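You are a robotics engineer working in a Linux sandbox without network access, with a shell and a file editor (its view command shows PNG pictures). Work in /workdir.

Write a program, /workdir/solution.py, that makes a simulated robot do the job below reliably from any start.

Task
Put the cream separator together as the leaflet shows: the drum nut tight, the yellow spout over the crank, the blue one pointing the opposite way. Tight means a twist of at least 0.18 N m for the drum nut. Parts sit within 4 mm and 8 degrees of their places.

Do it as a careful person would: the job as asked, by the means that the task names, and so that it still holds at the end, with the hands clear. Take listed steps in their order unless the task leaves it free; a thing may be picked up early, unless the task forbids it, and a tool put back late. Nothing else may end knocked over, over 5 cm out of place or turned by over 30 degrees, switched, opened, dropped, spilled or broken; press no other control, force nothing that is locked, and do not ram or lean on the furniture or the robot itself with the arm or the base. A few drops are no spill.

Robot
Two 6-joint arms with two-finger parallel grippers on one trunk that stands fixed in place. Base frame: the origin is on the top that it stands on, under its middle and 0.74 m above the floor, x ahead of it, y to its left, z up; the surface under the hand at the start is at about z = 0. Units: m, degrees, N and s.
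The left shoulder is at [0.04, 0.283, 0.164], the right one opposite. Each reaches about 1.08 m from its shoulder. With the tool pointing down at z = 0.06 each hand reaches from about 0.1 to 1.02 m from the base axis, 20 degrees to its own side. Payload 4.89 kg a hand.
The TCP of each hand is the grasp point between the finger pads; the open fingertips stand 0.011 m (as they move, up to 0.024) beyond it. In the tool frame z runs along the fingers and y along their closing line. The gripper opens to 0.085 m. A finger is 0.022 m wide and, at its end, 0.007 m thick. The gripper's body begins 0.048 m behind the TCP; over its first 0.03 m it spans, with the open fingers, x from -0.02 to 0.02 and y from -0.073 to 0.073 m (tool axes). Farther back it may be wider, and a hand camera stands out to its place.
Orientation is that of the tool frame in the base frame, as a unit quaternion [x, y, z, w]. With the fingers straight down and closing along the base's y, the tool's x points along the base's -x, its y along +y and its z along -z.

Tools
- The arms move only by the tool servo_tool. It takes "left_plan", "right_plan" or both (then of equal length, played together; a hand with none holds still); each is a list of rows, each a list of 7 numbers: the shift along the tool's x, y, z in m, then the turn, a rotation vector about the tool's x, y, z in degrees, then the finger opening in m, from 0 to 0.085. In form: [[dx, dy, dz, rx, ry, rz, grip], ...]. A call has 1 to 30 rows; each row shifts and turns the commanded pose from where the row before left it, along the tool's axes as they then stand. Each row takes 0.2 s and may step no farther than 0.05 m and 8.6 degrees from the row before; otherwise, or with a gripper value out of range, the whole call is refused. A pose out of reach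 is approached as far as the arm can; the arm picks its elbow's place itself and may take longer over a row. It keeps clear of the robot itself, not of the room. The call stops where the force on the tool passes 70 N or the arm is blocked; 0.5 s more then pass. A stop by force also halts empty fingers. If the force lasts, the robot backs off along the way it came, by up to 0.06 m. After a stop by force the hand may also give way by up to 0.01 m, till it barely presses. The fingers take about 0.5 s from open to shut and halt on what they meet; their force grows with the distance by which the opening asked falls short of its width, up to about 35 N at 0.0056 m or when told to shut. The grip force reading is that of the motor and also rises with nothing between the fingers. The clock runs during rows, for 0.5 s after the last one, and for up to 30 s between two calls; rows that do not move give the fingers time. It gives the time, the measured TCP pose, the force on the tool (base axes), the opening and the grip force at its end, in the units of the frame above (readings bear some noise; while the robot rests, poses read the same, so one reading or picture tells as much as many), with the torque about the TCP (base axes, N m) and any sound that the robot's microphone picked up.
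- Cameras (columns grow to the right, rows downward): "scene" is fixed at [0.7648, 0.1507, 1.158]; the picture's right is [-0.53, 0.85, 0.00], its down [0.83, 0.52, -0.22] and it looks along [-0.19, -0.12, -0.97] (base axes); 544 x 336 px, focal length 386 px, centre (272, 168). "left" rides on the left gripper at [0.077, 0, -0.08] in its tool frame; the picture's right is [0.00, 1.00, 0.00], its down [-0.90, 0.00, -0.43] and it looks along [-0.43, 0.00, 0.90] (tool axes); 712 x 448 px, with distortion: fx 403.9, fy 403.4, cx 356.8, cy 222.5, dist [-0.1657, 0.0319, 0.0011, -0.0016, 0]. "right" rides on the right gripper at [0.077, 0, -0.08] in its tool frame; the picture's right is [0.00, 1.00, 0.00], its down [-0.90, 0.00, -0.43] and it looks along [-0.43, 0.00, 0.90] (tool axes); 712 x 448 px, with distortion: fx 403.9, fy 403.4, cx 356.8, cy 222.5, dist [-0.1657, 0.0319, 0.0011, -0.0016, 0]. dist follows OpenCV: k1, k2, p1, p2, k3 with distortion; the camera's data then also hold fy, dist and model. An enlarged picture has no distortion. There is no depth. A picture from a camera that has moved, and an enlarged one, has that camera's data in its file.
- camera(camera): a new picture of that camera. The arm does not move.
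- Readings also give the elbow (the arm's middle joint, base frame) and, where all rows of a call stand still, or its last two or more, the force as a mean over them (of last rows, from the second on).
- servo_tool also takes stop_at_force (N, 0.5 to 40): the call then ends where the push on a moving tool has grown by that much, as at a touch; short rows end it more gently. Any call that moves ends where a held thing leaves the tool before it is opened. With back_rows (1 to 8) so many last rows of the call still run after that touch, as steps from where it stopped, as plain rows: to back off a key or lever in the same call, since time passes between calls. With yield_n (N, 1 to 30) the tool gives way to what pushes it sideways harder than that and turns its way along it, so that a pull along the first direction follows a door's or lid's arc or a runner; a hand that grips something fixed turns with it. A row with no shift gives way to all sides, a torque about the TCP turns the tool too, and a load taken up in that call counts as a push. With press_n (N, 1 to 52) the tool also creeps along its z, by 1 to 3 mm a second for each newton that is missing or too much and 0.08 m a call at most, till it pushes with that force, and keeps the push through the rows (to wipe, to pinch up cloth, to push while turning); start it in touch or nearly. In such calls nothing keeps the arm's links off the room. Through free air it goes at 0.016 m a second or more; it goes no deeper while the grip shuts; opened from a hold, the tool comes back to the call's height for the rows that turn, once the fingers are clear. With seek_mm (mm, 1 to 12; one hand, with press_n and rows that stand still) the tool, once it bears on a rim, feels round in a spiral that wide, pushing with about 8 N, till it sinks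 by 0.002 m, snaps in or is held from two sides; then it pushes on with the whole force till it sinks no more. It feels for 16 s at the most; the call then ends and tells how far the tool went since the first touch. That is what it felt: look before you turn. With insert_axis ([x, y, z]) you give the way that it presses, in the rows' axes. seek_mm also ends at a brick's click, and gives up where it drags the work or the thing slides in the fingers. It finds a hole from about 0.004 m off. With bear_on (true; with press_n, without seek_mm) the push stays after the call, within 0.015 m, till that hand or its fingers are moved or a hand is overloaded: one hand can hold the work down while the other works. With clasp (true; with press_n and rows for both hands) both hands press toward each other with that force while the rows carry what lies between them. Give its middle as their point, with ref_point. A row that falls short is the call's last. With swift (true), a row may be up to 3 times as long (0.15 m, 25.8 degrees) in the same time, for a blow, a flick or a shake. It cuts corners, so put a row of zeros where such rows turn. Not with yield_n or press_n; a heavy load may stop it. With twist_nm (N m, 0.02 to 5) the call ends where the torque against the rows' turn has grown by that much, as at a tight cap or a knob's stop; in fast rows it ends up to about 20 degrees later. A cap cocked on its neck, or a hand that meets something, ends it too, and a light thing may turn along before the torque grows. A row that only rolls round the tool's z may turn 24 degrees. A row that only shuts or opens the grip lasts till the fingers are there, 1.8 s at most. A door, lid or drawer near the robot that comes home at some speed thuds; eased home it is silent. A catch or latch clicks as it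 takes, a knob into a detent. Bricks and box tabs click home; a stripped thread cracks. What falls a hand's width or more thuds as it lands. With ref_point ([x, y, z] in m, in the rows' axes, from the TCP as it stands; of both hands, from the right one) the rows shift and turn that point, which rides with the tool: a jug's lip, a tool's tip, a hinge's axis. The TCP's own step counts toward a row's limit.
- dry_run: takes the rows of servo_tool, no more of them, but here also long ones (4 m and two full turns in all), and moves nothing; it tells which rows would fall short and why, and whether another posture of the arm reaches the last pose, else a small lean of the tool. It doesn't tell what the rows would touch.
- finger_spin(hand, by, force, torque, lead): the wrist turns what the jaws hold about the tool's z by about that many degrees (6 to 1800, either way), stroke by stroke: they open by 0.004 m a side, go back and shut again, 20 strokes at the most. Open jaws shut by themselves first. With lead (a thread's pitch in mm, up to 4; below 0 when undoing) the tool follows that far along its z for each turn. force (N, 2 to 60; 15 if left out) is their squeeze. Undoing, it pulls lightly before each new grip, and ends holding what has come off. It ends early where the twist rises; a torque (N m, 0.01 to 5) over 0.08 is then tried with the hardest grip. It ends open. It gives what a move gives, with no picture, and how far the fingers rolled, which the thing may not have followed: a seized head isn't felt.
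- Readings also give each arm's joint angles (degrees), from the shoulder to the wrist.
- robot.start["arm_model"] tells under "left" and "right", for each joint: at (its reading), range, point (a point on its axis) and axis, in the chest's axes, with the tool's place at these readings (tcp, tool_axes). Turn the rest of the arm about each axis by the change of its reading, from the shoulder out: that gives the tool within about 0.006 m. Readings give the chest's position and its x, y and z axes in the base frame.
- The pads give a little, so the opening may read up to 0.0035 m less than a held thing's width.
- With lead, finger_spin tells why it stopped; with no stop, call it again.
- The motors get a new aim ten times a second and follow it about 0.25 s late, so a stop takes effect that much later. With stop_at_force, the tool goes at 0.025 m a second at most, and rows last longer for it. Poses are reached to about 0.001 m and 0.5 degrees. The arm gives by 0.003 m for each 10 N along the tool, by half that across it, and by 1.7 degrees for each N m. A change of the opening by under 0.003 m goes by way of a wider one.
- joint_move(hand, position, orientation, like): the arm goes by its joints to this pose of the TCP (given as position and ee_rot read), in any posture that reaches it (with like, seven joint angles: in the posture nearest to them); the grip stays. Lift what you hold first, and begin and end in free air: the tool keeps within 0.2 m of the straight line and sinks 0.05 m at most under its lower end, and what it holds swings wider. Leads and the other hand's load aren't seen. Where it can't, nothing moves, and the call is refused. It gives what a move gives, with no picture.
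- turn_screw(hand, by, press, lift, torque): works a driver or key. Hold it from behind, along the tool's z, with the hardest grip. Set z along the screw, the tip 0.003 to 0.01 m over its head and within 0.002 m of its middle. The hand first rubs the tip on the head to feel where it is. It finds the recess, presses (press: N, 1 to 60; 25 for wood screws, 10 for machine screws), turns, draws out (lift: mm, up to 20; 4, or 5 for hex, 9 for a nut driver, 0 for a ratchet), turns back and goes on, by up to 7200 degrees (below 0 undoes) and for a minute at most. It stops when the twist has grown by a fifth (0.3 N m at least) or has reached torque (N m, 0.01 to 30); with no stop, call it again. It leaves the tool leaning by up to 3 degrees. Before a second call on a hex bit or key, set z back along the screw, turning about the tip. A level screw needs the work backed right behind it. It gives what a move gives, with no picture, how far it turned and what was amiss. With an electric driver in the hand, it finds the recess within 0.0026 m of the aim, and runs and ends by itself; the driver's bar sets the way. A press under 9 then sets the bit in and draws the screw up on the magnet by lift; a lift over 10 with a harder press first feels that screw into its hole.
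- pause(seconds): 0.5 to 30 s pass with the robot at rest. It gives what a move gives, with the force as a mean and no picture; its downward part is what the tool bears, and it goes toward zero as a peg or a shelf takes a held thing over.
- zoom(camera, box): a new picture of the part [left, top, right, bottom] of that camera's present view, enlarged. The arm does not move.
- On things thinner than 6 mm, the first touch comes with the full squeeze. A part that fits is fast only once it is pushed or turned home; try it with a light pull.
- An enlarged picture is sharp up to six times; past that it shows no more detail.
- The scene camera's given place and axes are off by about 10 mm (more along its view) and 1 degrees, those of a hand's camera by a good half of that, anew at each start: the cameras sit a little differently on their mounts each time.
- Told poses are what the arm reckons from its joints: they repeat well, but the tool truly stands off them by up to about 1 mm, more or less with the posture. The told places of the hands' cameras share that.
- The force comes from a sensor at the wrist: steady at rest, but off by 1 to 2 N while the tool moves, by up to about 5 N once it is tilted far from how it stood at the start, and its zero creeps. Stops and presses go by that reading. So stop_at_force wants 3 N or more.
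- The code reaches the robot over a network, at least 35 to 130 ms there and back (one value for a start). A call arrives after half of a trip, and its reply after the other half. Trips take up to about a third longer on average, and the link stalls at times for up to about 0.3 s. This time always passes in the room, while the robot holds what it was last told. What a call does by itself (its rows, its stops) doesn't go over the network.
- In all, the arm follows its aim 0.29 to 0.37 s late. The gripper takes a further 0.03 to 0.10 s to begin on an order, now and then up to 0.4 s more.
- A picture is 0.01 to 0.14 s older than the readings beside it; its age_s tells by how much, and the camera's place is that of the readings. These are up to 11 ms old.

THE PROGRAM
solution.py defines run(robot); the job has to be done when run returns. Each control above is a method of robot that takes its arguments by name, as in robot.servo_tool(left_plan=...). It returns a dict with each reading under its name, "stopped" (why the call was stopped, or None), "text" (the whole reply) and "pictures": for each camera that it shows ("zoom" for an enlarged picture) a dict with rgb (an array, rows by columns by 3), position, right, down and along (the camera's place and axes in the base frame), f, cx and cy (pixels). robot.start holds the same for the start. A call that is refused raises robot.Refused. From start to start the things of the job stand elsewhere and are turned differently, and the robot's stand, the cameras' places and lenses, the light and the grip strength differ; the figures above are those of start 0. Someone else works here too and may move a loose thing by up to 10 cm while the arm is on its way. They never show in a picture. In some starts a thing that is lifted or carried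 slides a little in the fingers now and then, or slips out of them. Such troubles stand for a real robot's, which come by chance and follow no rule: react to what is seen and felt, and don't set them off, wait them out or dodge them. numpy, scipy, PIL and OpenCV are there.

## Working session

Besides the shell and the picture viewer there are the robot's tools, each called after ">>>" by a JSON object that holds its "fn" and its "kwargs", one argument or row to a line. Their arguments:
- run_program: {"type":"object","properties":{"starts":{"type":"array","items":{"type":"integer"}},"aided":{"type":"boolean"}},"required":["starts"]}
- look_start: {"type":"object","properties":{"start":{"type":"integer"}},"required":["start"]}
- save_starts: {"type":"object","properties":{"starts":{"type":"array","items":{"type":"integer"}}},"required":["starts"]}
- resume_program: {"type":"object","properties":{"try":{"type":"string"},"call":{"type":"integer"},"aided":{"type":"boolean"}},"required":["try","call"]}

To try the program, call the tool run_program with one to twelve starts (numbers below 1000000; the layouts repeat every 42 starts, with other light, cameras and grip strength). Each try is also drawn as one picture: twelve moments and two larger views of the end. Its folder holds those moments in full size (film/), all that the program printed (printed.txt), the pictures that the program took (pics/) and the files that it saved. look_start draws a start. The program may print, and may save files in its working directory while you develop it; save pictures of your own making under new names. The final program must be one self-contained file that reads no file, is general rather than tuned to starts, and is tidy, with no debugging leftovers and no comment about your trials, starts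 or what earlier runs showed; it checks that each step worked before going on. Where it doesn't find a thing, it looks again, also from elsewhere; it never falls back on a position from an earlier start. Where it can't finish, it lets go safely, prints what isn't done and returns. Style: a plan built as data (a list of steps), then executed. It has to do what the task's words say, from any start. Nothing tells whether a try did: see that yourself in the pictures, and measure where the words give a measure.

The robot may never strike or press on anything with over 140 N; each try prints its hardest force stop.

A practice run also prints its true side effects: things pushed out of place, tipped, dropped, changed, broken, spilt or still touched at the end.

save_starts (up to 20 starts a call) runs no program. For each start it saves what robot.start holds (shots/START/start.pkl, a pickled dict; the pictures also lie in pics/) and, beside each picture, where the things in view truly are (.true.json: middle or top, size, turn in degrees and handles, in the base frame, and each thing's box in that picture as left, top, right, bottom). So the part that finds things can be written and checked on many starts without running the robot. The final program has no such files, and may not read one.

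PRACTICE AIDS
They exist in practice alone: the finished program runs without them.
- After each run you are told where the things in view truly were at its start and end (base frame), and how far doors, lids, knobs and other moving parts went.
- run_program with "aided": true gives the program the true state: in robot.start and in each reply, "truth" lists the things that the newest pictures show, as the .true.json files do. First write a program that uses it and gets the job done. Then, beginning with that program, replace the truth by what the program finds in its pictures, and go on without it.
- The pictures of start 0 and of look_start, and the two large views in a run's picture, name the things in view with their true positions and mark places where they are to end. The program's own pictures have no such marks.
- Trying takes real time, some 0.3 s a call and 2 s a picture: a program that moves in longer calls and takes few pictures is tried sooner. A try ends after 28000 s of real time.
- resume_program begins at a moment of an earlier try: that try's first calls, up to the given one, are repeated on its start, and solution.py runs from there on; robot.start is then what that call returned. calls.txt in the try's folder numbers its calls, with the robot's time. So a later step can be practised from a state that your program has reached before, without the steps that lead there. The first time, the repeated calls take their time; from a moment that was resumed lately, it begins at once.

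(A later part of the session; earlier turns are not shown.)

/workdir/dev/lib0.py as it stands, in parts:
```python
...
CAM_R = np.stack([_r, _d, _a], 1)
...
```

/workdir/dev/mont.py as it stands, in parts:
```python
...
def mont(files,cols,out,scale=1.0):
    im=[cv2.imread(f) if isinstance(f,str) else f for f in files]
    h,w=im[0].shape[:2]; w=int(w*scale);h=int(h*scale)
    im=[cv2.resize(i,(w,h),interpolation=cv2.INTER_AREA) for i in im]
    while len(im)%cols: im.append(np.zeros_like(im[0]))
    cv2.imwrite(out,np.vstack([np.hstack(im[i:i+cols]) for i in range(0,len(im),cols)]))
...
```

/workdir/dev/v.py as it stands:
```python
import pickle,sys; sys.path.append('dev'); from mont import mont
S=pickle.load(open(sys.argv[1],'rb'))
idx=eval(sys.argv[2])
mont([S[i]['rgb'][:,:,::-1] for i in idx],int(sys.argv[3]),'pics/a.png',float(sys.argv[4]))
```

>>> {"fn": "resume_program", "kwargs": {
  "try": "runs/005_start0",
  "call": 89,
  "aided": true
}}

```text
start 0: the program ran to its end; ended at 141 s after 14 calls; force stops 0; side effects: none; picture: runs/006_start0/film.png
truly, at the start (base frame, m): separator stand middle [0.495, -0.058, 0.071], turned 89.0 degrees; drum base middle [0.695, 0.372, 0.041], turned -64.0 degrees; cone disc middle [0.612, 0.075, 0.028], turned 89.0 degrees; cone disc middle [0.612, 0.155, 0.028], turned 89.0 degrees; cone disc middle [0.613, 0.235, 0.028], turned 89.0 degrees; cone disc middle [0.614, 0.315, 0.028], turned 89.0 degrees; drum hood middle [0.503, 0.134, 0.036], turned 92.0 degrees; skim milk spout middle [0.433, -0.263, 0.033], turned -91.0 degrees; cream spout middle [0.568, -0.354, 0.033], turned -88.0 degrees; float chamber middle [0.649, -0.182, 0.042], turned -96.0 degrees; milk float middle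 [0.659, -0.461, 0.028], turned 0.0 degrees; separator milk bowl middle [0.462, 0.346, 0.046], turned -68.0 degrees; separator crank middle [0.641, -0.062, 0.023], turned 89.0 degrees; drum nut middle [0.547, -0.485, 0.007], turned -4.0 degrees; separator board middle [0.535, -0.059, 0.019], turned 89.0 degrees; cream separator leaflet middle [0.215, -0.138, 0.133], turned 98.0 degrees
truly, at the end (base frame, m): separator stand middle [0.495, -0.058, 0.071], turned 89.0 degrees; drum base middle [0.695, 0.372, 0.041], turned -63.0 degrees; cone disc middle [0.612, 0.075, 0.028], turned 89.0 degrees; cone disc middle [0.612, 0.155, 0.028], turned 89.0 degrees; cone disc middle [0.613, 0.235, 0.028], turned 89.0 degrees; cone disc middle [0.614, 0.315, 0.028], turned 89.0 degrees; drum hood middle [0.49, 0.189, 0.036], turned 92.0 degrees; skim milk spout middle [0.433, -0.263, 0.033], turned -91.0 degrees; cream spout middle [0.568, -0.354, 0.033], turned -88.0 degrees; float chamber middle [0.649, -0.182, 0.042], turned -96.0 degrees; milk float middle [0.659, -0.461, 0.028], turned 0.0 degrees; separator milk bowl middle [0.462, 0.346, 0.046], turned -68.0 degrees; separator crank middle [0.641, -0.062, 0.023], turned 89.0 degrees; drum nut middle [0.547, -0.485, 0.007], turned -4.0 degrees; separator board middle [0.535, -0.059, 0.019], turned 89.0 degrees; cream separator leaflet middle [0.223, -0.136, 0.133], turned 99.0 degrees
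start [0.6937 0.3711 0.3409] [([0.503, 0.134, 0.036], 92.0, 0)] 245.42656302452087
above [0.5038 0.1331 0.3007] [([0.503, 0.134, 0.036], 92.0, 0)] 249.3149118423462
0.25 [0.5029 0.1336 0.2507] [([0.503, 0.134, 0.036], 92.0, 0)] 251.9670648574829
0.2 [0.5029 0.1347 0.1996] [([0.503, 0.134, 0.036], 92.0, 0)] 254.37926530838013
0.15 [0.503  0.1338 0.1502] [([0.503, 0.134, 0.036], 92.0, 0)] 256.9464957714081
0.11 [0.503  0.1339 0.1096] [([0.49, 0.189, 0.036], 92.0, 0)] 260.06866550445557
0.076 [0.5033 0.1339 0.0761] [([0.49, 0.189, 0.036], 92.0, 0)] 262.29377841949463
```

```bash
cd /workdir
cat > dev/cal0.py <<'EOF'
# dev: calibrate both cameras of run 005 from natural features
import pickle,numpy as np,cv2
from scipy.spatial.transform import Rotation as Rot
from scipy.optimize import least_squares
S=pickle.load(open('runs/005_start0/shots.pkl','rb'))
def RR(s):
    u,_,v=np.linalg.svd(np.stack([s['right'],s['down'],s['along']],1)); return u@v
CAM_P=np.array([.0769,0,-.0803]); a=np.array([-.4306,0,.9026]); a/=np.linalg.norm(a); CAM_R=np.stack([[0,1,0],np.cross(a,[0,1,0]),a],1)
for h in ('left','right'):
    P=[];Q=[]
    for s in S:
        if s['hand']==h:
            p,R=s['poses'][h]; P.append(R.T@(s['position']-p)); Q.append(Rot.from_matrix(CAM_R.T@R.T@RR(s)).as_rotvec(degrees=True))
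    print(h,np.mean(P,0)*1000,np.std(P,0)*1000,np.mean(Q,0),np.std(Q,0))
for s in S[:5]: print(s['box'],s['f'],s['cx'],s['cy'],s['rgb'].shape, 403.9*712/(s['box'][2]-s['box'][0]),(356.8-s['box'][0])*712/(s['box'][2]-s['box'][0]),(222.5-s['box'][1])*712/(s['box'][2]-s['box'][0]))
EOF
python3 dev/cal0.py;  python3 dev/v.py runs/005_start0/shots.pkl "range(0,16)" 4 0.5
```

```text
left [ 76.93878509  -0.55299096 -80.13496322] [0.64761106 0.77536872 0.29693559] [0.05056116 0.06305944 0.00317318] [0.0761881  0.06000796 0.06988606]
right [ 76.89945395   0.17513957 -80.3909588 ] [0.39283984 0.45526668 0.21508267] [-0.02224094  0.03700699 -0.07636501] [0.05424084 0.04405331 0.03822251]
[0, 0, 712, 448] 327.3 353.6 224.2 (449, 712, 3) 403.9 356.8 222.5
[138, 83, 576, 358] 608.5 354.1 228.4 (449, 712, 3) 656.5680365296803 355.67488584474887 226.76712328767124
[108, 66, 604, 378] 525.1 355.5 225.9 (449, 712, 3) 579.7919354838709 357.14838709677423 224.65322580645162
[136, 85, 572, 359] 612.1 359.6 225.8 (449, 712, 3) 659.5798165137614 360.5724770642202 224.54128440366972
[192, 116, 523, 324] 832.8 353.3 230.3 (449, 712, 3) 868.812084592145 354.4942598187311 229.08761329305136
```

View /workdir/pics/a.png

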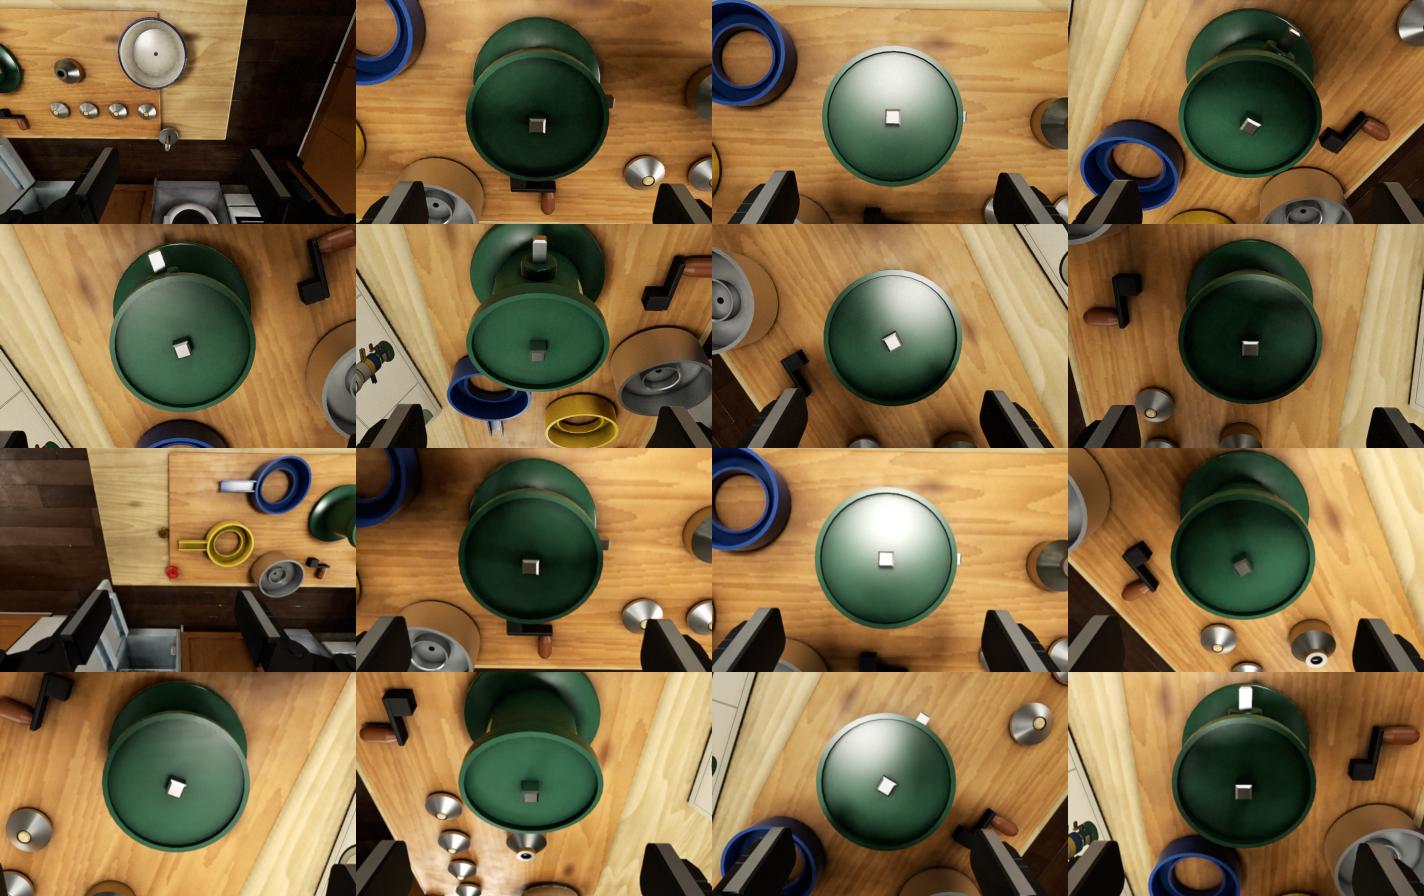

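```bash
cd /workdir; cat > dev/geo.py <<'EOF'
# dev helpers for measuring the parts
import pickle,numpy as np,cv2
from scipy.spatial.transform import Rotation as Rot
from scipy.optimize import least_squares
from scipy.ndimage import map_coordinates
CAM_P=np.array([.0769,0,-.0803]); _a=np.array([-.4306,0,.9026]); _a/=np.linalg.norm(_a); CAM_R=np.stack([[0,1,0],np.cross(_a,[0,1,0]),_a],1)
def rv(w): return Rot.from_rotvec(w).as_matrix()
class V:
    def __init__(s,d,src='cam'):
        s.d=d; u,_,v=np.linalg.svd(np.stack([d['right'],d['down'],d['along']],1)); s.R0=u@v; s.P0=np.array(d['position'])
        if src!='cam':
            p,R=d['poses'][d['hand']]
            if src=='tcp': s.R0=R@CAM_R; s.P0=p+R@CAM_P
        s.f=d['f']; s.c=np.array([d['cx'],d['cy']]); s.rgb=d['rgb']
        s.im=cv2.GaussianBlur(np.sqrt(d['rgb'].astype(np.float32)/255+.01),(0,0),1.0)
        s.fix(np.zeros(6))
    def fix(s,x,fs=1.,dc=0.):
        s.R=s.R0@rv(x[:3]); s.P=s.P0+s.R0@x[3:6]; s.fs=fs; s.dc=dc; return s
    def proj(s,X):
        q=(X-s.P)@s.R; return q[...,:2]/q[...,2:]*s.f*s.fs+s.c+s.dc
    def ray(s,uv):
        uv=np.asarray(uv,float); d=np.concatenate([(uv-s.c-s.dc)/s.f/s.fs,np.ones(uv.shape[:-1]+(1,))],-1)@s.R.T; return d/np.linalg.norm(d,axis=-1,keepdims=True)
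    def prof(s,uv,n,reach):
        o=np.arange(-reach-2,reach+2.1,.5); t=np.stack([-n[:,1],n[:,0]],1); acc=0
        for k in (-1.5,0,1.5):
            P=(uv+k*t)[:,None]+o[None,:,None]*n[:,None]
            acc=acc+cv2.remap(s.im,P[...,0].astype(np.float32),P[...,1].astype(np.float32),cv2.INTER_CUBIC,borderMode=cv2.BORDER_REPLICATE)/3
        return o[1:-1],np.linalg.norm(acc[:,2:]-acc[:,:-2],axis=2)
    def match(s,uv,n,reach):
        o,g=s.prof(uv,n,reach)
        pk=(g[:,1:-1]>g[:,:-2])&(g[:,1:-1]>=g[:,2:])
        sc=np.where(pk,np.minimum(g[:,1:-1],.05)*np.exp(-.5*(o[1:-1]/(reach*.6))**2),0)
        j=sc.argmax(1)+1; i=np.arange(len(uv)); a,b,c=g[i,j-1],g[i,j],g[i,j+1]
        off=o[j]+.5*np.clip((a-c)/(2*(a-2*b+c)-1e-9),-1,1)
        ok=(sc.max(1)>0)&(b>.008)&(np.abs(off)<reach)&(uv[:,0]>3)&(uv[:,1]>3)&(uv[:,0]<708)&(uv[:,1]<445)
        return off,ok*np.minimum(b/.03,1)
def circ(r,z,n=90,a0=0,a1=360):
    a=np.radians(np.linspace(a0,a1,n,endpoint=False)); X=np.stack([r*np.cos(a),r*np.sin(a),np.full(n,z)],1)/1000
    return X,np.stack([-np.sin(a),np.cos(a),0*a],1)
def seg(A,B,n=8):
    A=np.array(A,float)/1000;B=np.array(B,float)/1000; t=np.linspace(.15,.85,n)[:,None]
    return A+(B-A)*t,np.tile((B-A)/np.linalg.norm(B-A),(n,1))
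def square(h,z,n=8):
    c=[(h,h,z),(-h,h,z),(-h,-h,z),(h,-h,z)]; return cat([seg(c[i],c[(i+1)%4],n) for i in range(4)])
def cat(L): return np.vstack([l[0] for l in L]),np.vstack([l[1] for l in L])
def normals(v,X,T):
    uv=v.proj(X); t=v.proj(X+1e-4*T)-uv; t/=np.linalg.norm(t,axis=1,keepdims=True); return uv,np.stack([-t[:,1],t[:,0]],1)
def joint(views,model,x0,sig,reaches=(8,5,3,2,2),verbose=True):
    """model(x,i)->(X,T) world points for view i; also fixes view i"""
    x=np.array(x0,float); x0=x.copy(); sig=np.array(sig,float)
    for reach in reaches:
        M=[]
        for i,v in enumerate(views):
            X,T=model(x,i); uv,n=normals(v,X,T); off,w=v.match(uv,n,reach); M.append((uv+off[:,None]*n,n,w))
        def res(y,split=False):
            x=x0+y*sig; r=[]
            for i,v in enumerate(views):
                X,_=model(x,i); q,n,w=M[i]; e=((v.proj(X)-q)*n).sum(1)
                if split: r.append((e,w)); continue
                c=reach*.3; r.append(w*np.sign(e)*c*np.sqrt(np.log1p((e/c)**2))/.5)
            return r if split else np.concatenate(r+[y])
        o=least_squares(res,(x-x0)/sig,max_nfev=12); x=x0+o.x*sig
    if verbose: print('med px',[ (round(float(np.median(np.abs(e[w>0]))),2),round(float((w>0).mean()),2)) for e,w in res(o.x,True)])
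    return x
def draw(v,X,scale=1,col=(0,255,0)):
    im=cv2.resize((np.sqrt(v.rgb[:,:,::-1]/255.)*255).astype(np.uint8),None,fx=scale,fy=scale)
    for u in (v.proj(X)+.5)*scale-.5:
        if np.all(np.abs(u)<5000): cv2.circle(im,(int(round(u[0]*8)),int(round(u[1]*8))),6,col,-1,cv2.LINE_AA,3)
    return im
def shift_search(v,X,T,reach=40):
    uv,n=normals(v,X,T); gx=cv2.Sobel(v.im,-1,1,0)/8; gy=cv2.Sobel(v.im,-1,0,1)/8
    a=(gx*gx-gy*gy).sum(2); b=(2*gx*gy).sum(2); m=np.sqrt(a*a+b*b)+.02**2
    a=cv2.GaussianBlur(a/m,(0,0),1.2); b=cv2.GaussianBlur(b/m,(0,0),1.2)
    a=np.pad(a,300); b=np.pad(b,300); acc=0
    for (u,w),(nx,ny) in zip(np.round(uv).astype(int)+300,n):
        if reach<u<a.shape[1]-reach-1 and reach<w<a.shape[0]-reach-1:
            acc=acc+a[w-reach:w+reach+1,u-reach:u+reach+1]*(nx*nx-ny*ny)+b[w-reach:w+reach+1,u-reach:u+reach+1]*2*nx*ny
    j=np.unravel_index(acc.argmax(),acc.shape); return np.array([j[1]-reach,j[0]-reach]),acc.max()/len(uv)
EOF
cat > dev/cal1.py <<'EOF'
import sys; sys.path.append('dev')
from geo import *; from mont import mont
S=pickle.load(open('runs/005_start0/shots.pkl','rb'))
idx=list(range(1,8))+list(range(9,16))
for src in ('cam','tcp'):
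    views=[V(S[i],src) for i in idx]
    def shape(d): return cat([circ(d[0],d[2]),circ(d[1],d[2]),square(d[3],d[4])])
    # per view free fit
    d0=[56,52,107,5,113]; cen=[]
    for v in views:
        X,T=shape(d0); Rz=rv([0,0,np.radians(89)]); X=X@Rz.T+[.495,-.058,.014]; T=T@Rz.T
        best=None
        for dz in (-8,-4,0,4,8):
            v.fix(np.array([0,0,0,0,0,dz/1000])); sh,sc=shift_search(v,X[:90],T[:90]); sh2,sc2=shift_search(v,X,T)
            if best is None or sc2>best[0]: best=(sc2,sh2,dz)
        v.fix(np.array([0,0,0,0,0,best[2]/1000])); cen.append(v.proj(np.array([.495,-.058,.121]))+best[1])
    def r0(x):
        return np.concatenate([v.fix(x[6*(k>6):6*(k>6)+6]).proj(x[12:15]+[.495,-.058,.121])-cen[k] for k,v in enumerate(views)]+[x[:12]/np.tile([.01]*3+[.006]*3,2)])
    o=least_squares(r0,np.zeros(15)); print(src,np.round(o.fun[:28],1),np.round(o.x*1000,1))
    def model(x,i):
        views[i].fix(x[6*(i>6):6*(i>6)+6],x[21],x[22:24]); X,T=shape(x[16:21]); Rz=rv([0,0,x[15]]); return X@Rz.T+x[12:15],T@Rz.T
    x=joint(views,model,list(o.x[:12])+[.495+o.x[12],-.058+o.x[13],.014,np.radians(89)]+[56,52,107+o.x[14]*1000,5,113]+[1,0,0],[.01]*3+[.01]*3+[.01]*3+[.01]*3+[.01,.01,1e-6,.05]+[2,2,5,2,5]+[.01,1e-4,1e-4])
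    print(np.round(x[:15]*1000,2),np.degrees(x[15]),np.round(x[16:],3))
    if src=='cam':
        np.save('dev/cal005.npy',x); mont([draw(v,model(x,i)[0]) for i,v in enumerate(views) if i in (0,4,8,11)],2,'pics/a.png')
EOF
python3 dev/cal1.py
```

```text
cam [-0.7 -0.5  0.5  1.4  1.1  0.9 -0.2  0.1  1.5 -0.1 -1.  -0.  -1.2 -1.8
  1.  -1.6  0.2 -0.6  0.7 -0.3 -0.   0.3  0.6  1.7  0.   0.9 -2.5 -0.4] [ 8.2  3.1 -3.2 -4.2 -0.9 -0.  -1.  -0.6  0.2  2.3  1.6 -1.9 -0.4 -0.6
 -0.7]
med px [(0.45, 0.98), (1.12, 1.0), (1.01, 1.0), (0.17, 1.0), (0.61, 0.71), (0.25, 1.0), (1.19, 0.63), (0.7, 0.93), (0.17, 1.0), (0.25, 1.0), (0.22, 0.98), (0.39, 0.99), (0.34, 0.96), (0.69, 0.95)]
[  7.19   9.66 -62.71  -6.16  -0.67   1.88   2.04  -3.94  -4.27   3.05
   2.36   3.6  494.82 -58.74  14.  ] 90.41675257971309 [ 56.103  51.991 106.205   4.692 113.556   0.997  -0.      0.   ]
tcp [-0.4 -0.6  0.5  0.1 -0.4  0.7  0.4 -0.3  0.4  0.3  0.1 -0.  -0.7 -0.2
 -0.  -0.3 -0.2  0.1 -0.2  0.2  0.   0.2  0.8  0.1  0.7  0.4 -1.  -0.7] [ 7.3 -0.1 -0.  -3.3 -1.3 -1.5  1.2 -4.1 -0.1  3.   2.2  0.6  0.  -0.7
 -0.3]
med px [(0.5, 1.0), (0.54, 1.0), (0.41, 1.0), (0.13, 1.0), (0.21, 1.0), (0.18, 1.0), (0.67, 1.0), (0.55, 0.95), (0.12, 1.0), (0.49, 1.0), (0.24, 0.97), (0.49, 1.0), (0.27, 0.96), (0.66, 1.0)]
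[ 10.3   -1.09 -13.44  -3.22  -0.75   0.94   3.07  -4.91  -9.44   3.35
   2.53   2.74 495.01 -58.79  14.  ] 89.39025910111893 [ 58.927  54.636 107.275   4.922 114.562   0.948  -0.     -0.   ]
```

```bash
cd /workdir; cat > dev/cal2.py <<'EOF'
import sys; sys.path.append('dev')
from geo import *; from mont import mont
S=pickle.load(open('runs/005_start0/shots.pkl','rb'))
# pixel centre convention from two zooms at one pose
for a,b in ((16,17),(18,19)):
    A,B=S[a],S[b]; k=A['f']/B['f']
    Bs=cv2.GaussianBlur(B['rgb'].mean(2).astype(np.float32),(0,0),.9/k); As=A['rgb'].mean(2).astype(np.float32)
    best=[]
    for dc in np.arange(-1.5,1.01,.25):
        M=np.array([[1/k,0,B['cx']+dc-(A['cx']+dc)/k],[0,1/k,B['cy']+dc-(A['cy']+dc)/k]])
        W=cv2.warpAffine(Bs,M,(712,449),flags=cv2.WARP_INVERSE_MAP|cv2.INTER_LINEAR,borderValue=-1000); m=cv2.erode((W>=0).astype(np.uint8),np.ones((7,7)))>0
        best.append((dc,round(np.corrcoef(W[m],As[m])[0,1],4)))
    print(best, A['position'],B['position'])
idx=list(range(1,8))+list(range(9,16))
for src in ('tcp','mix','mix2'):
    views=[V(S[i],'tcp') for i in idx]
    for v in views:
        c=V(v.d); 
        if src!='tcp':
            w=1 if src=='mix' else .5
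            p,R=v.d['poses'][v.d['hand']]; v.R0=v.R0@rv(w*Rot.from_matrix(v.R0.T@c.R0).as_rotvec()); v.P0=p+v.R0@CAM_R.T@CAM_P
    def shape(d): return cat([circ(d[0],d[2]),circ(d[1],d[2]),square(d[3],d[4])])
    def model(x,i):
        views[i].fix(x[6*(i>6):6*(i>6)+6],1,-.5); X,T=shape(x[16:21]); Rz=rv([0,0,x[15]]); return X@Rz.T+x[12:15],T@Rz.T
    x=joint(views,model,list(np.array([7.3,0,0,-3.3,-1.3,-1.5,1.2,-4.1,0,3,2.2,.6])/1000)+[.495,-.0587,.014,np.radians(89)]+[56,52,107,4.7,113],[.01]*3+[.01]*3+[.01]*3+[.01]*3+[.01,.01,1e-6,.05]+[2,2,5,2,5])
    print(src,np.round(x[:15]*1000,2),np.degrees(x[15]),np.round(x[16:],3))
    if src=='tcp':
        np.save('dev/cal005.npy',x)
EOF
python3 dev/cal2.py
```

```text
[(np.float64(-1.5), np.float64(0.978)), (np.float64(-1.25), np.float64(0.9814)), (np.float64(-1.0), np.float64(0.9839)), (np.float64(-0.75), np.float64(0.985)), (np.float64(-0.5), np.float64(0.9847)), (np.float64(-0.25), np.float64(0.9831)), (np.float64(0.0), np.float64(0.9802)), (np.float64(0.25), np.float64(0.9756)), (np.float64(0.5), np.float64(0.9701)), (np.float64(0.75), np.float64(0.9635)), (np.float64(1.0), np.float64(0.9558))] [0.4937 0.1918 0.1711] [0.4937 0.1918 0.1711]
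[(np.float64(-1.5), np.float64(0.9945)), (np.float64(-1.25), np.float64(0.9955)), (np.float64(-1.0), np.float64(0.9963)), (np.float64(-0.75), np.float64(0.9968)), (np.float64(-0.5), np.float64(0.9972)), (np.float64(-0.25), np.float64(0.9972)), (np.float64(0.0), np.float64(0.997)), (np.float64(0.25), np.float64(0.9965)), (np.float64(0.5), np.float64(0.9958)), (np.float64(0.75), np.float64(0.995)), (np.float64(1.0), np.float64(0.9939))] [0.6704 0.12   0.1712] [0.6704 0.12   0.1711]
med px [(0.43, 1.0), (0.47, 1.0), (0.52, 1.0), (0.13, 1.0), (0.3, 1.0), (0.19, 1.0), (0.7, 1.0), (0.52, 0.96), (0.12, 1.0), (0.54, 1.0), (0.24, 0.98), (0.45, 1.0), (0.28, 0.96), (0.72, 1.0)]
tcp [ 10.24  -0.97 -13.32  -3.24  -0.8    1.93   2.72  -4.16 -10.73   2.88
   2.19   3.79 495.01 -58.75  14.  ] 89.40462787472497 [ 55.882  51.8   106.245   4.668 113.628]
med px [(0.43, 1.0), (0.42, 1.0), (0.22, 1.0), (0.16, 1.0), (0.26, 1.0), (0.29, 1.0), (0.67, 1.0), (0.5, 0.96), (0.19, 1.0), (0.32, 1.0), (0.3, 0.99), (0.15, 1.0), (0.54, 0.97), (0.4, 1.0)]
mix [  7.94  -2.42 -12.27  -2.93  -1.26   1.82   2.04  -3.91  -8.06   2.83
   2.1    3.66 495.19 -58.63  14.  ] 89.47838415353229 [ 55.899  51.811 106.319   4.634 113.679]
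med px [(0.43, 1.0), (0.46, 1.0), (0.35, 1.0), (0.13, 1.0), (0.29, 1.0), (0.21, 1.0), (0.7, 1.0), (0.52, 0.96), (0.15, 1.0), (0.43, 1.0), (0.27, 0.99), (0.26, 1.0), (0.39, 0.97), (0.56, 0.99)]
mix2 [  9.22  -1.61 -12.86  -3.11  -0.99   1.92   2.48  -4.3   -8.94   2.92
   2.18   3.77 495.11 -58.69  14.  ] 89.3499258549821 [ 55.878  51.793 106.283   4.65  113.665]
```

```bash
cd /workdir; sed -i "s/def __init__(s,d,src='cam'):/def __init__(s,d,src='mix'):/; s/if src=='tcp': s.R0=R@CAM_R; s.P0=p+R@CAM_P/if src=='tcp': s.R0=R@CAM_R\n            s.P0=p+s.R0@CAM_R.T@CAM_P/; s/def fix(s,x,fs=1.,dc=0.)/def fix(s,x,fs=1.,dc=-.5)/" dev/geo.py
cat >> dev/geo.py <<'EOF'
CAL={'left':np.array([7.94,-2.42,-12.27,-2.93,-1.26,1.82])/1000,'right':np.array([2.04,-3.91,-8.06,2.83,2.1,3.66])/1000}
def rect(v,O,ex,ey,xr,yr,k,step=5,gam=.55):
    xs=np.arange(xr[0],xr[1],1/k); ys=np.arange(yr[1],yr[0],-1/k)
    X=np.array(O)+(xs[None,:,None]*np.array(ex)+ys[:,None,None]*np.array(ey))/1000
    uv=v.proj(X).astype(np.float32); im=cv2.remap(v.rgb[:,:,::-1],uv[...,0],uv[...,1],cv2.INTER_CUBIC)
    im=((im/255.)**gam*255).astype(np.uint8); ov=im.copy()
    for x in range(int(np.ceil(xr[0]/step))*step,int(xr[1]),step):
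        c=int(round((x-xr[0])*k)); cv2.line(ov,(c,0),(c,len(ys)),(255,255,0),1)
        if x%(2*step)==0: cv2.putText(im,str(x),(c+1,11),0,.4,(0,255,255)); cv2.putText(ov,str(x),(c+1,11),0,.4,(0,255,255))
    for y in range(int(np.ceil(yr[0]/step))*step,int(yr[1]),step):
        c=int(round((yr[1]-y)*k)); cv2.line(ov,(0,c),(len(xs),c),(255,255,0),1)
        if y%(2*step)==0: cv2.putText(im,str(y),(1,c-1),0,.4,(0,255,255)); cv2.putText(ov,str(y),(1,c-1),0,.4,(0,255,255))
    return cv2.addWeighted(im,.7,ov,.3,0)
def pack(ims,W=1500):
    rows=[[]]
    for i in ims:
        if sum(j.shape[1]+4 for j in rows[-1])+i.shape[1]>W: rows.append([])
        rows[-1].append(i)
    out=np.zeros((sum(max(i.shape[0] for i in r)+4 for r in rows),W,3),np.uint8); y=0
    for r in rows:
        x=0
        for i in r: out[y:y+i.shape[0],x:x+i.shape[1]]=i; x+=i.shape[1]+4
        y+=max(i.shape[0] for i in r)+4
    return out
EOF
cat > dev/g1.py <<'EOF'
import sys; sys.path.append('dev')
from geo import *
S=pickle.load(open('runs/005_start0/shots.pkl','rb'))
def side(i,off,dz,xr,yr,k):
    d=S[i]; v=V(d).fix(CAL[d['hand']]); o='left' if d['hand']=='right' else 'right'
    p=d['poses'][o][0]+np.array([off[0],off[1],-dz])/1000
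    a=p-v.P; a[2]=0; a/=np.linalg.norm(a)
    return rect(v,p,np.cross(a,[0,0,1]),[0,0,1],xr,yr,k)
ims=[side(20,(0,0),60.3,(-35,35),(-5,45),9),side(28,(0,0),36.9-19,(-48,48),(-10,45),8),
side(44,(0,0),50.7-14,(-24,24),(-4,30),10),side(48,(0,0),24,(-36,36),(-4,30),10),
side(40,(54,0),50.7-14,(-62,62),(-5,45),6),side(36,(0,54),65.1-14,(-62,62),(-5,62),6),side(32,(0,-68),76.1-14,(-75,75),(-5,70),6)]
cv2.imwrite('pics/a.png',pack(ims,1520))
EOF
python3 dev/g1.py
```

```text
(no output)
```

View /workdir/pics/a.png

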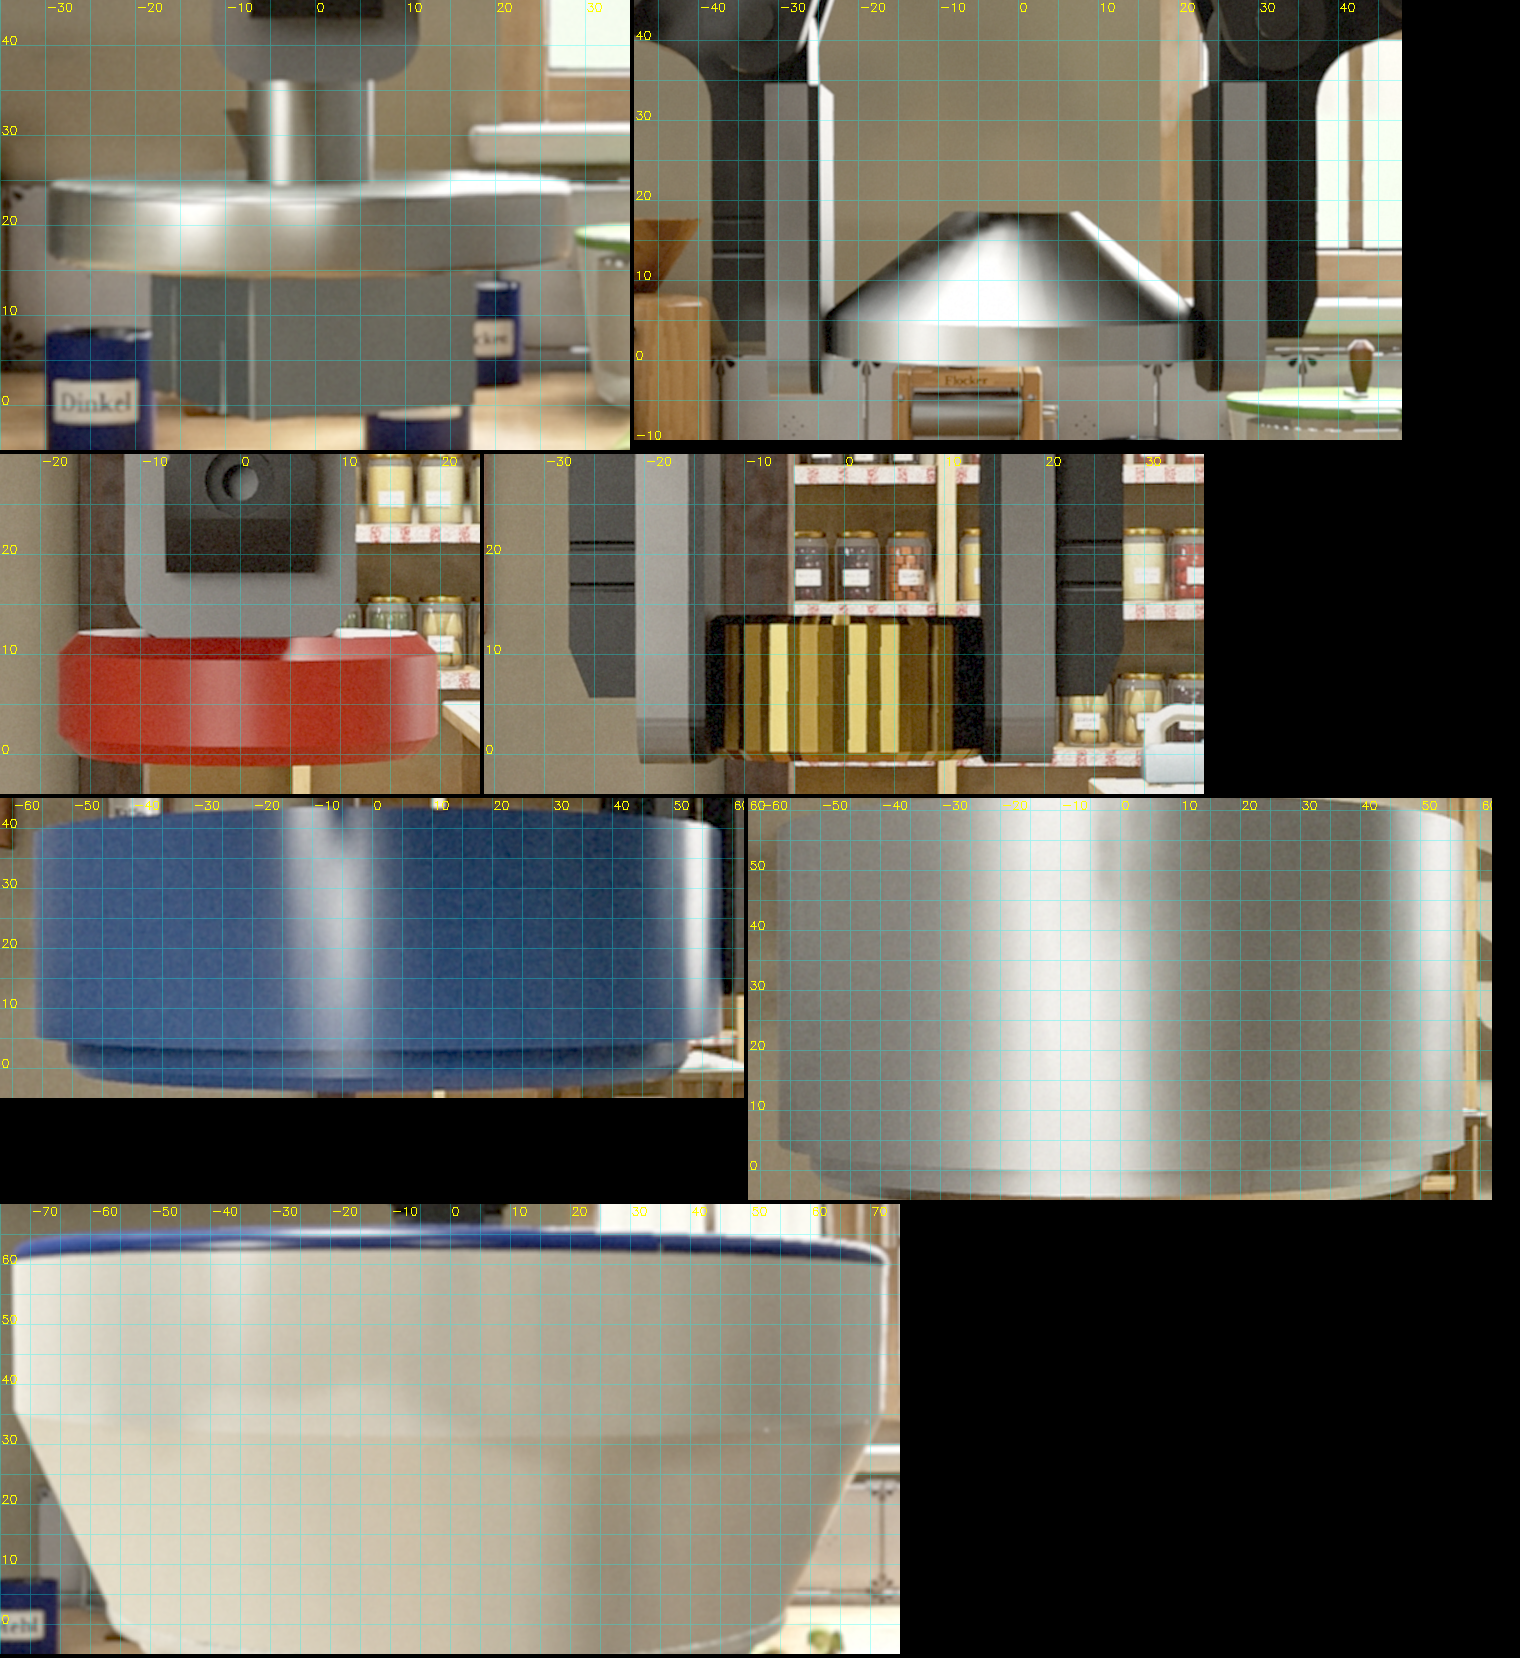

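```bash
cd /workdir; cat >> dev/geo.py <<'EOF'
import json
def load(run,n,hand):
    d=json.load(open(f'runs/{run}/pics/{n:03d}_zoom.json')); d['rgb']=cv2.imread(f'runs/{run}/pics/{n:03d}_zoom.png')[:,:,::-1].copy(); d['hand']=hand
    return V(d,'cam').fix(CAL[hand])
def shot(S,i): return V(S[i]).fix(CAL[S[i]['hand']])
EOF
cat > dev/g2.py <<'EOF'
import sys; sys.path.append('dev')
from geo import *
S=pickle.load(open('runs/005_start0/shots.pkl','rb'))
O=np.array([.4952,-.0586,.014]); y=np.radians(89.4); ex=np.array([np.cos(y),np.sin(y),0]); ey=np.array([-np.sin(y),np.cos(y),0]); ez=np.array([0,0,1.])
ims=[rect(shot(S,16),O,ey,ez,(-72,72),(-5,120),4,10), rect(shot(S,18),O+ey*-.005,ex,ez,(35,80),(30,75),10),rect(shot(S,17),O+ex*.070,ey,ez,(-18,18),(30,75),10)]
v=load('004_start0',15,'right')
ims+=[rect(v,[.641,-.062,.033],ex,ey,(-35,35),(-36,36),8),rect(v,[.641,-.062,.0235],ex,ey,(-35,35),(-36,36),8)]
d=S[52]; v=shot(S,52); p=d['poses']['right'][0]; 
ims+=[rect(v,[p[0]-.016,p[1]-.03,p[2]-.0246],[1,0,0],ez,(-35,35),(-5,25),8)]
cv2.imwrite('pics/a.png',pack(ims,1520))
EOF
python3 dev/g2.py
```

```text
(no output)
```

View /workdir/pics/a.png

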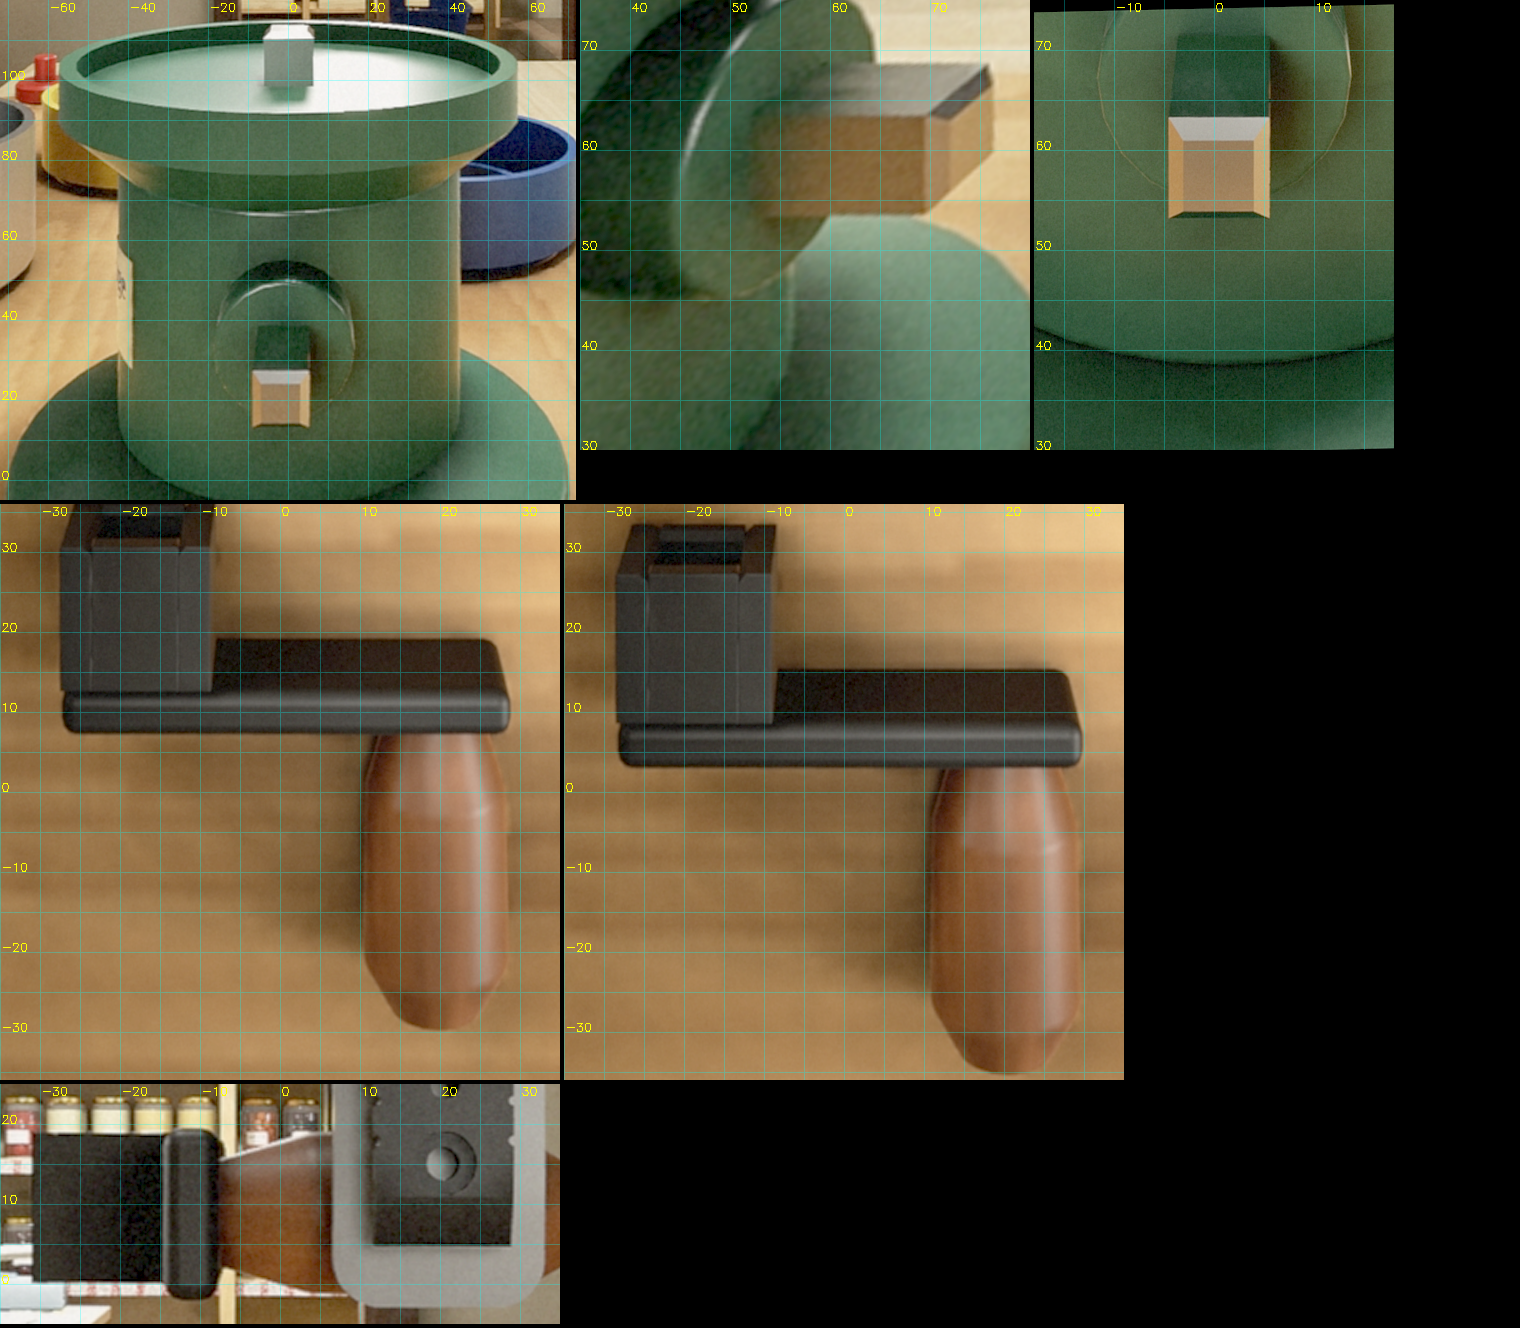

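```bash
cd /workdir; cat > dev/g3.py <<'EOF'
import sys; sys.path.append('dev')
from geo import *
S=pickle.load(open('runs/005_start0/shots.pkl','rb'))
def circles(v,O,r0,z0,pts):
    """axis from a known circle; others from picked near/far pixels (on the centre line)"""
    O=np.array(O,float)
    X,T=circ(r0,z0); sh,sc=shift_search(v,X+O,T,30); c=O+[0,0,z0/1000]
    d=v.ray(v.proj(c)+sh); O[:2]=(v.P+d*(c[2]-v.P[2])/d[2])[:2]
    x=joint([v],lambda x,i:(circ(x[2],z0)[0]+[x[0],x[1],O[2]],T),[O[0],O[1],r0],[.003,.003,1],(5,3,2),False); O[:2]=x[:2]; print(' axis',O.round(4),'r',x[2].round(2))
    # hough over (r,z)
    gx=cv2.Sobel(v.im,-1,1,0)/8; gy=cv2.Sobel(v.im,-1,0,1)/8
    a=(gx*gx-gy*gy).sum(2); b=(2*gx*gy).sum(2); m=np.sqrt(a*a+b*b)+.008**2; a/=m;b/=m
    rs=np.arange(2,pts[0],.25); zs=np.arange(-2,pts[1],.5); H=np.zeros((len(rs),len(zs)))
    for i,r in enumerate(rs):
        for j,z in enumerate(zs):
            X,T=circ(r,z,60); uv,n=normals(v,X+O,T); u=uv.astype(np.float32)
            H[i,j]=(cv2.remap(a,u[None,:,0],u[None,:,1],1)[0]*(n[:,0]**2-n[:,1]**2)+cv2.remap(b,u[None,:,0],u[None,:,1],1)[0]*2*n[:,0]*n[:,1]).mean()
    from scipy.ndimage import maximum_filter
    pk=np.argwhere((H==maximum_filter(H,(5,13)))&(H>.3)); pk=sorted(pk,key=lambda p:-H[tuple(p)])[:12]
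    print('  ',[(float(rs[i]),float(zs[j]),round(float(H[i,j]),2)) for i,j in pk])
L=lambda n,h: load('004_start0',n,h)
for name,v,O,r,z,lim in [('hood',L(3,'left'),[.503,.134,.014],13,44,(31,47)),('base',L(6,'left'),[.695,.372,0],28.5,24,(31,84)),('disc',L(8,'left'),[.612,.155,.019],24,5,(26,22)),
  ('bowl',L(10,'left'),[.462,.346,.014],70,62,(72,68)),('stand',L(13,'right'),[.495,-.058,.014],56,106,(70,115)),('chamber',L(17,'right'),[.649,-.182,.014],56,56,(58,60)),
  ('yel',L(20,'right'),[.567,-.319,.014],56,38,(58,42)),('blue',L(22,'right'),[.433,-.228,.014],56,38,(58,42)),('float',L(24,'right'),[.659,-.461,.014],19,10,(21,30)),('nut',L(27,'right'),[.547,-.485,0],6,14,(16,16))]:
    print(name); circles(v,O,r,z,lim)
ims=[]
for i in (40,28,48):
    d=S[i]; v=shot(S,i); o='left' if d['hand']=='right' else 'right'; p,R=d['poses'][o]
    ims.append(rect(v,p,R[:,1],-R[:,2],(-75,75),(-28,85),3.3,10,.4))
d=S[33]; v=shot(S,32); p,R=d['poses']['left']; 
v=L(20,'right'); y=np.radians(-88); ex=np.array([np.cos(y),np.sin(y),0]); ey=np.array([-np.sin(y),np.cos(y),0]); ez=np.array([0,0,1.])
ims.append(rect(v,np.array([.567,-.319,.014])+ey*-.010,ex,ez,(45,135),(-15,75),6))
v=shot(S,13); ims.append(cv2.resize(v.rgb[:,:,::-1],None,fx=.1,fy=.1))
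v=shot(S,5); ims.append(cv2.resize(v.rgb[300:449,130:520,::-1],None,fx=2,fy=2))
cv2.imwrite('pics/a.png',pack(ims,1520))
EOF
python3 dev/g3.py
```

```text
hood
 axis [0.5023 0.1344 0.014 ] r 13.06
   [(7.75, 44.0, 0.99), (13.0, 44.0, 0.94), (29.0, 22.5, 0.9), (6.5, 40.5, 0.64), (12.25, 35.5, 0.53), (13.25, 38.5, 0.49), (8.75, 34.0, 0.48), (29.25, 1.0, 0.47), (10.5, 31.5, 0.44), (10.75, 38.0, 0.39), (4.75, 43.5, 0.33), (30.75, 28.5, 0.33)]
base
 axis [0.6938 0.3729 0.    ] r 28.57
   [(28.5, 24.5, 0.83), (5.0, 81.0, 0.75), (5.75, 79.0, 0.67), (7.5, 66.0, 0.47), (26.75, 8.5, 0.31), (6.25, 21.5, 0.3), (4.5, 64.0, 0.3)]
disc
 axis [0.6115 0.1555 0.019 ] r 24.09
   [(6.0, 17.5, 0.99), (7.75, 18.0, 0.98), (24.0, 5.0, 0.94), (4.5, 19.0, 0.78)]
bowl
 axis [0.4632 0.3471 0.014 ] r 70.01
   [(67.0, 59.0, 0.99), (71.25, 60.0, 0.99), (4.75, 4.0, 0.99), (70.75, 54.5, 0.93), (70.5, 30.5, 0.81), (66.5, 36.5, 0.74), (55.0, 0.5, 0.7), (53.5, 2.5, 0.66), (54.0, 8.0, 0.65), (52.75, -2.0, 0.64), (64.75, 39.5, 0.6), (57.5, 0.0, 0.59)]
stand
 axis [ 0.4952 -0.0583  0.014 ] r 55.96
   [(52.0, 106.0, 0.98), (56.0, 106.0, 0.98), (56.75, 99.0, 0.8), (56.25, 93.5, 0.8), (55.0, 101.0, 0.8), (53.25, 111.0, 0.78), (53.5, 97.0, 0.74), (59.5, 82.5, 0.6), (57.5, 87.5, 0.59), (4.75, 112.5, 0.58), (68.0, 8.5, 0.57), (67.25, 14.0, 0.55)]
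chamber
 axis [ 0.6492 -0.1813  0.014 ] r 56.28
   [(3.75, 25.0, 0.99), (56.25, 55.5, 0.99), (23.5, 39.0, 0.94), (52.25, 55.5, 0.93), (20.25, 38.0, 0.92), (21.75, 39.0, 0.89), (24.5, 29.5, 0.77), (19.5, 27.0, 0.74), (22.25, 20.5, 0.73), (55.5, 50.5, 0.67), (50.0, 29.0, 0.64), (18.0, 8.5, 0.58)]
yel
 axis [ 0.5669 -0.3185  0.014 ] r 56.22
   [(37.25, 18.0, 0.99), (33.75, 18.0, 0.98), (52.0, 38.0, 0.97), (56.25, 38.0, 0.96), (34.0, 6.0, 0.91), (32.25, 11.0, 0.9), (34.5, 1.0, 0.88), (56.25, 8.5, 0.86), (55.5, 2.5, 0.84), (37.5, 11.0, 0.84), (35.25, 22.5, 0.84), (51.25, 18.5, 0.79)]
blue
 axis [ 0.4335 -0.228   0.014 ] r 56.03
   [(52.0, 38.0, 0.99), (34.0, 17.5, 0.99), (37.25, 18.0, 0.98), (56.0, 38.0, 0.98), (31.5, 8.5, 0.9), (33.0, 4.5, 0.87), (35.0, 23.0, 0.87), (36.0, 13.0, 0.87), (34.0, 6.5, 0.87), (35.0, 1.5, 0.85), (55.75, 2.5, 0.85), (37.25, 11.0, 0.84)]
float
 axis [ 0.6596 -0.4603  0.014 ] r 18.99
   [(19.0, 10.0, 0.94), (7.0, 27.0, 0.8), (6.0, 28.0, 0.72), (17.0, 12.0, 0.72), (19.0, 2.5, 0.55), (7.25, 13.0, 0.48), (10.25, 19.5, 0.35), (11.0, 25.0, 0.35)]
nut
 axis [ 0.5473 -0.4845  0.    ] r 6.22
   [(6.25, 14.0, 0.89), (12.75, 14.0, 0.67), (13.75, 12.5, 0.67), (15.75, 6.5, 0.49), (13.75, -1.0, 0.44), (3.25, 6.5, 0.42), (6.5, -1.0, 0.34), (5.75, 1.0, 0.31)]
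```

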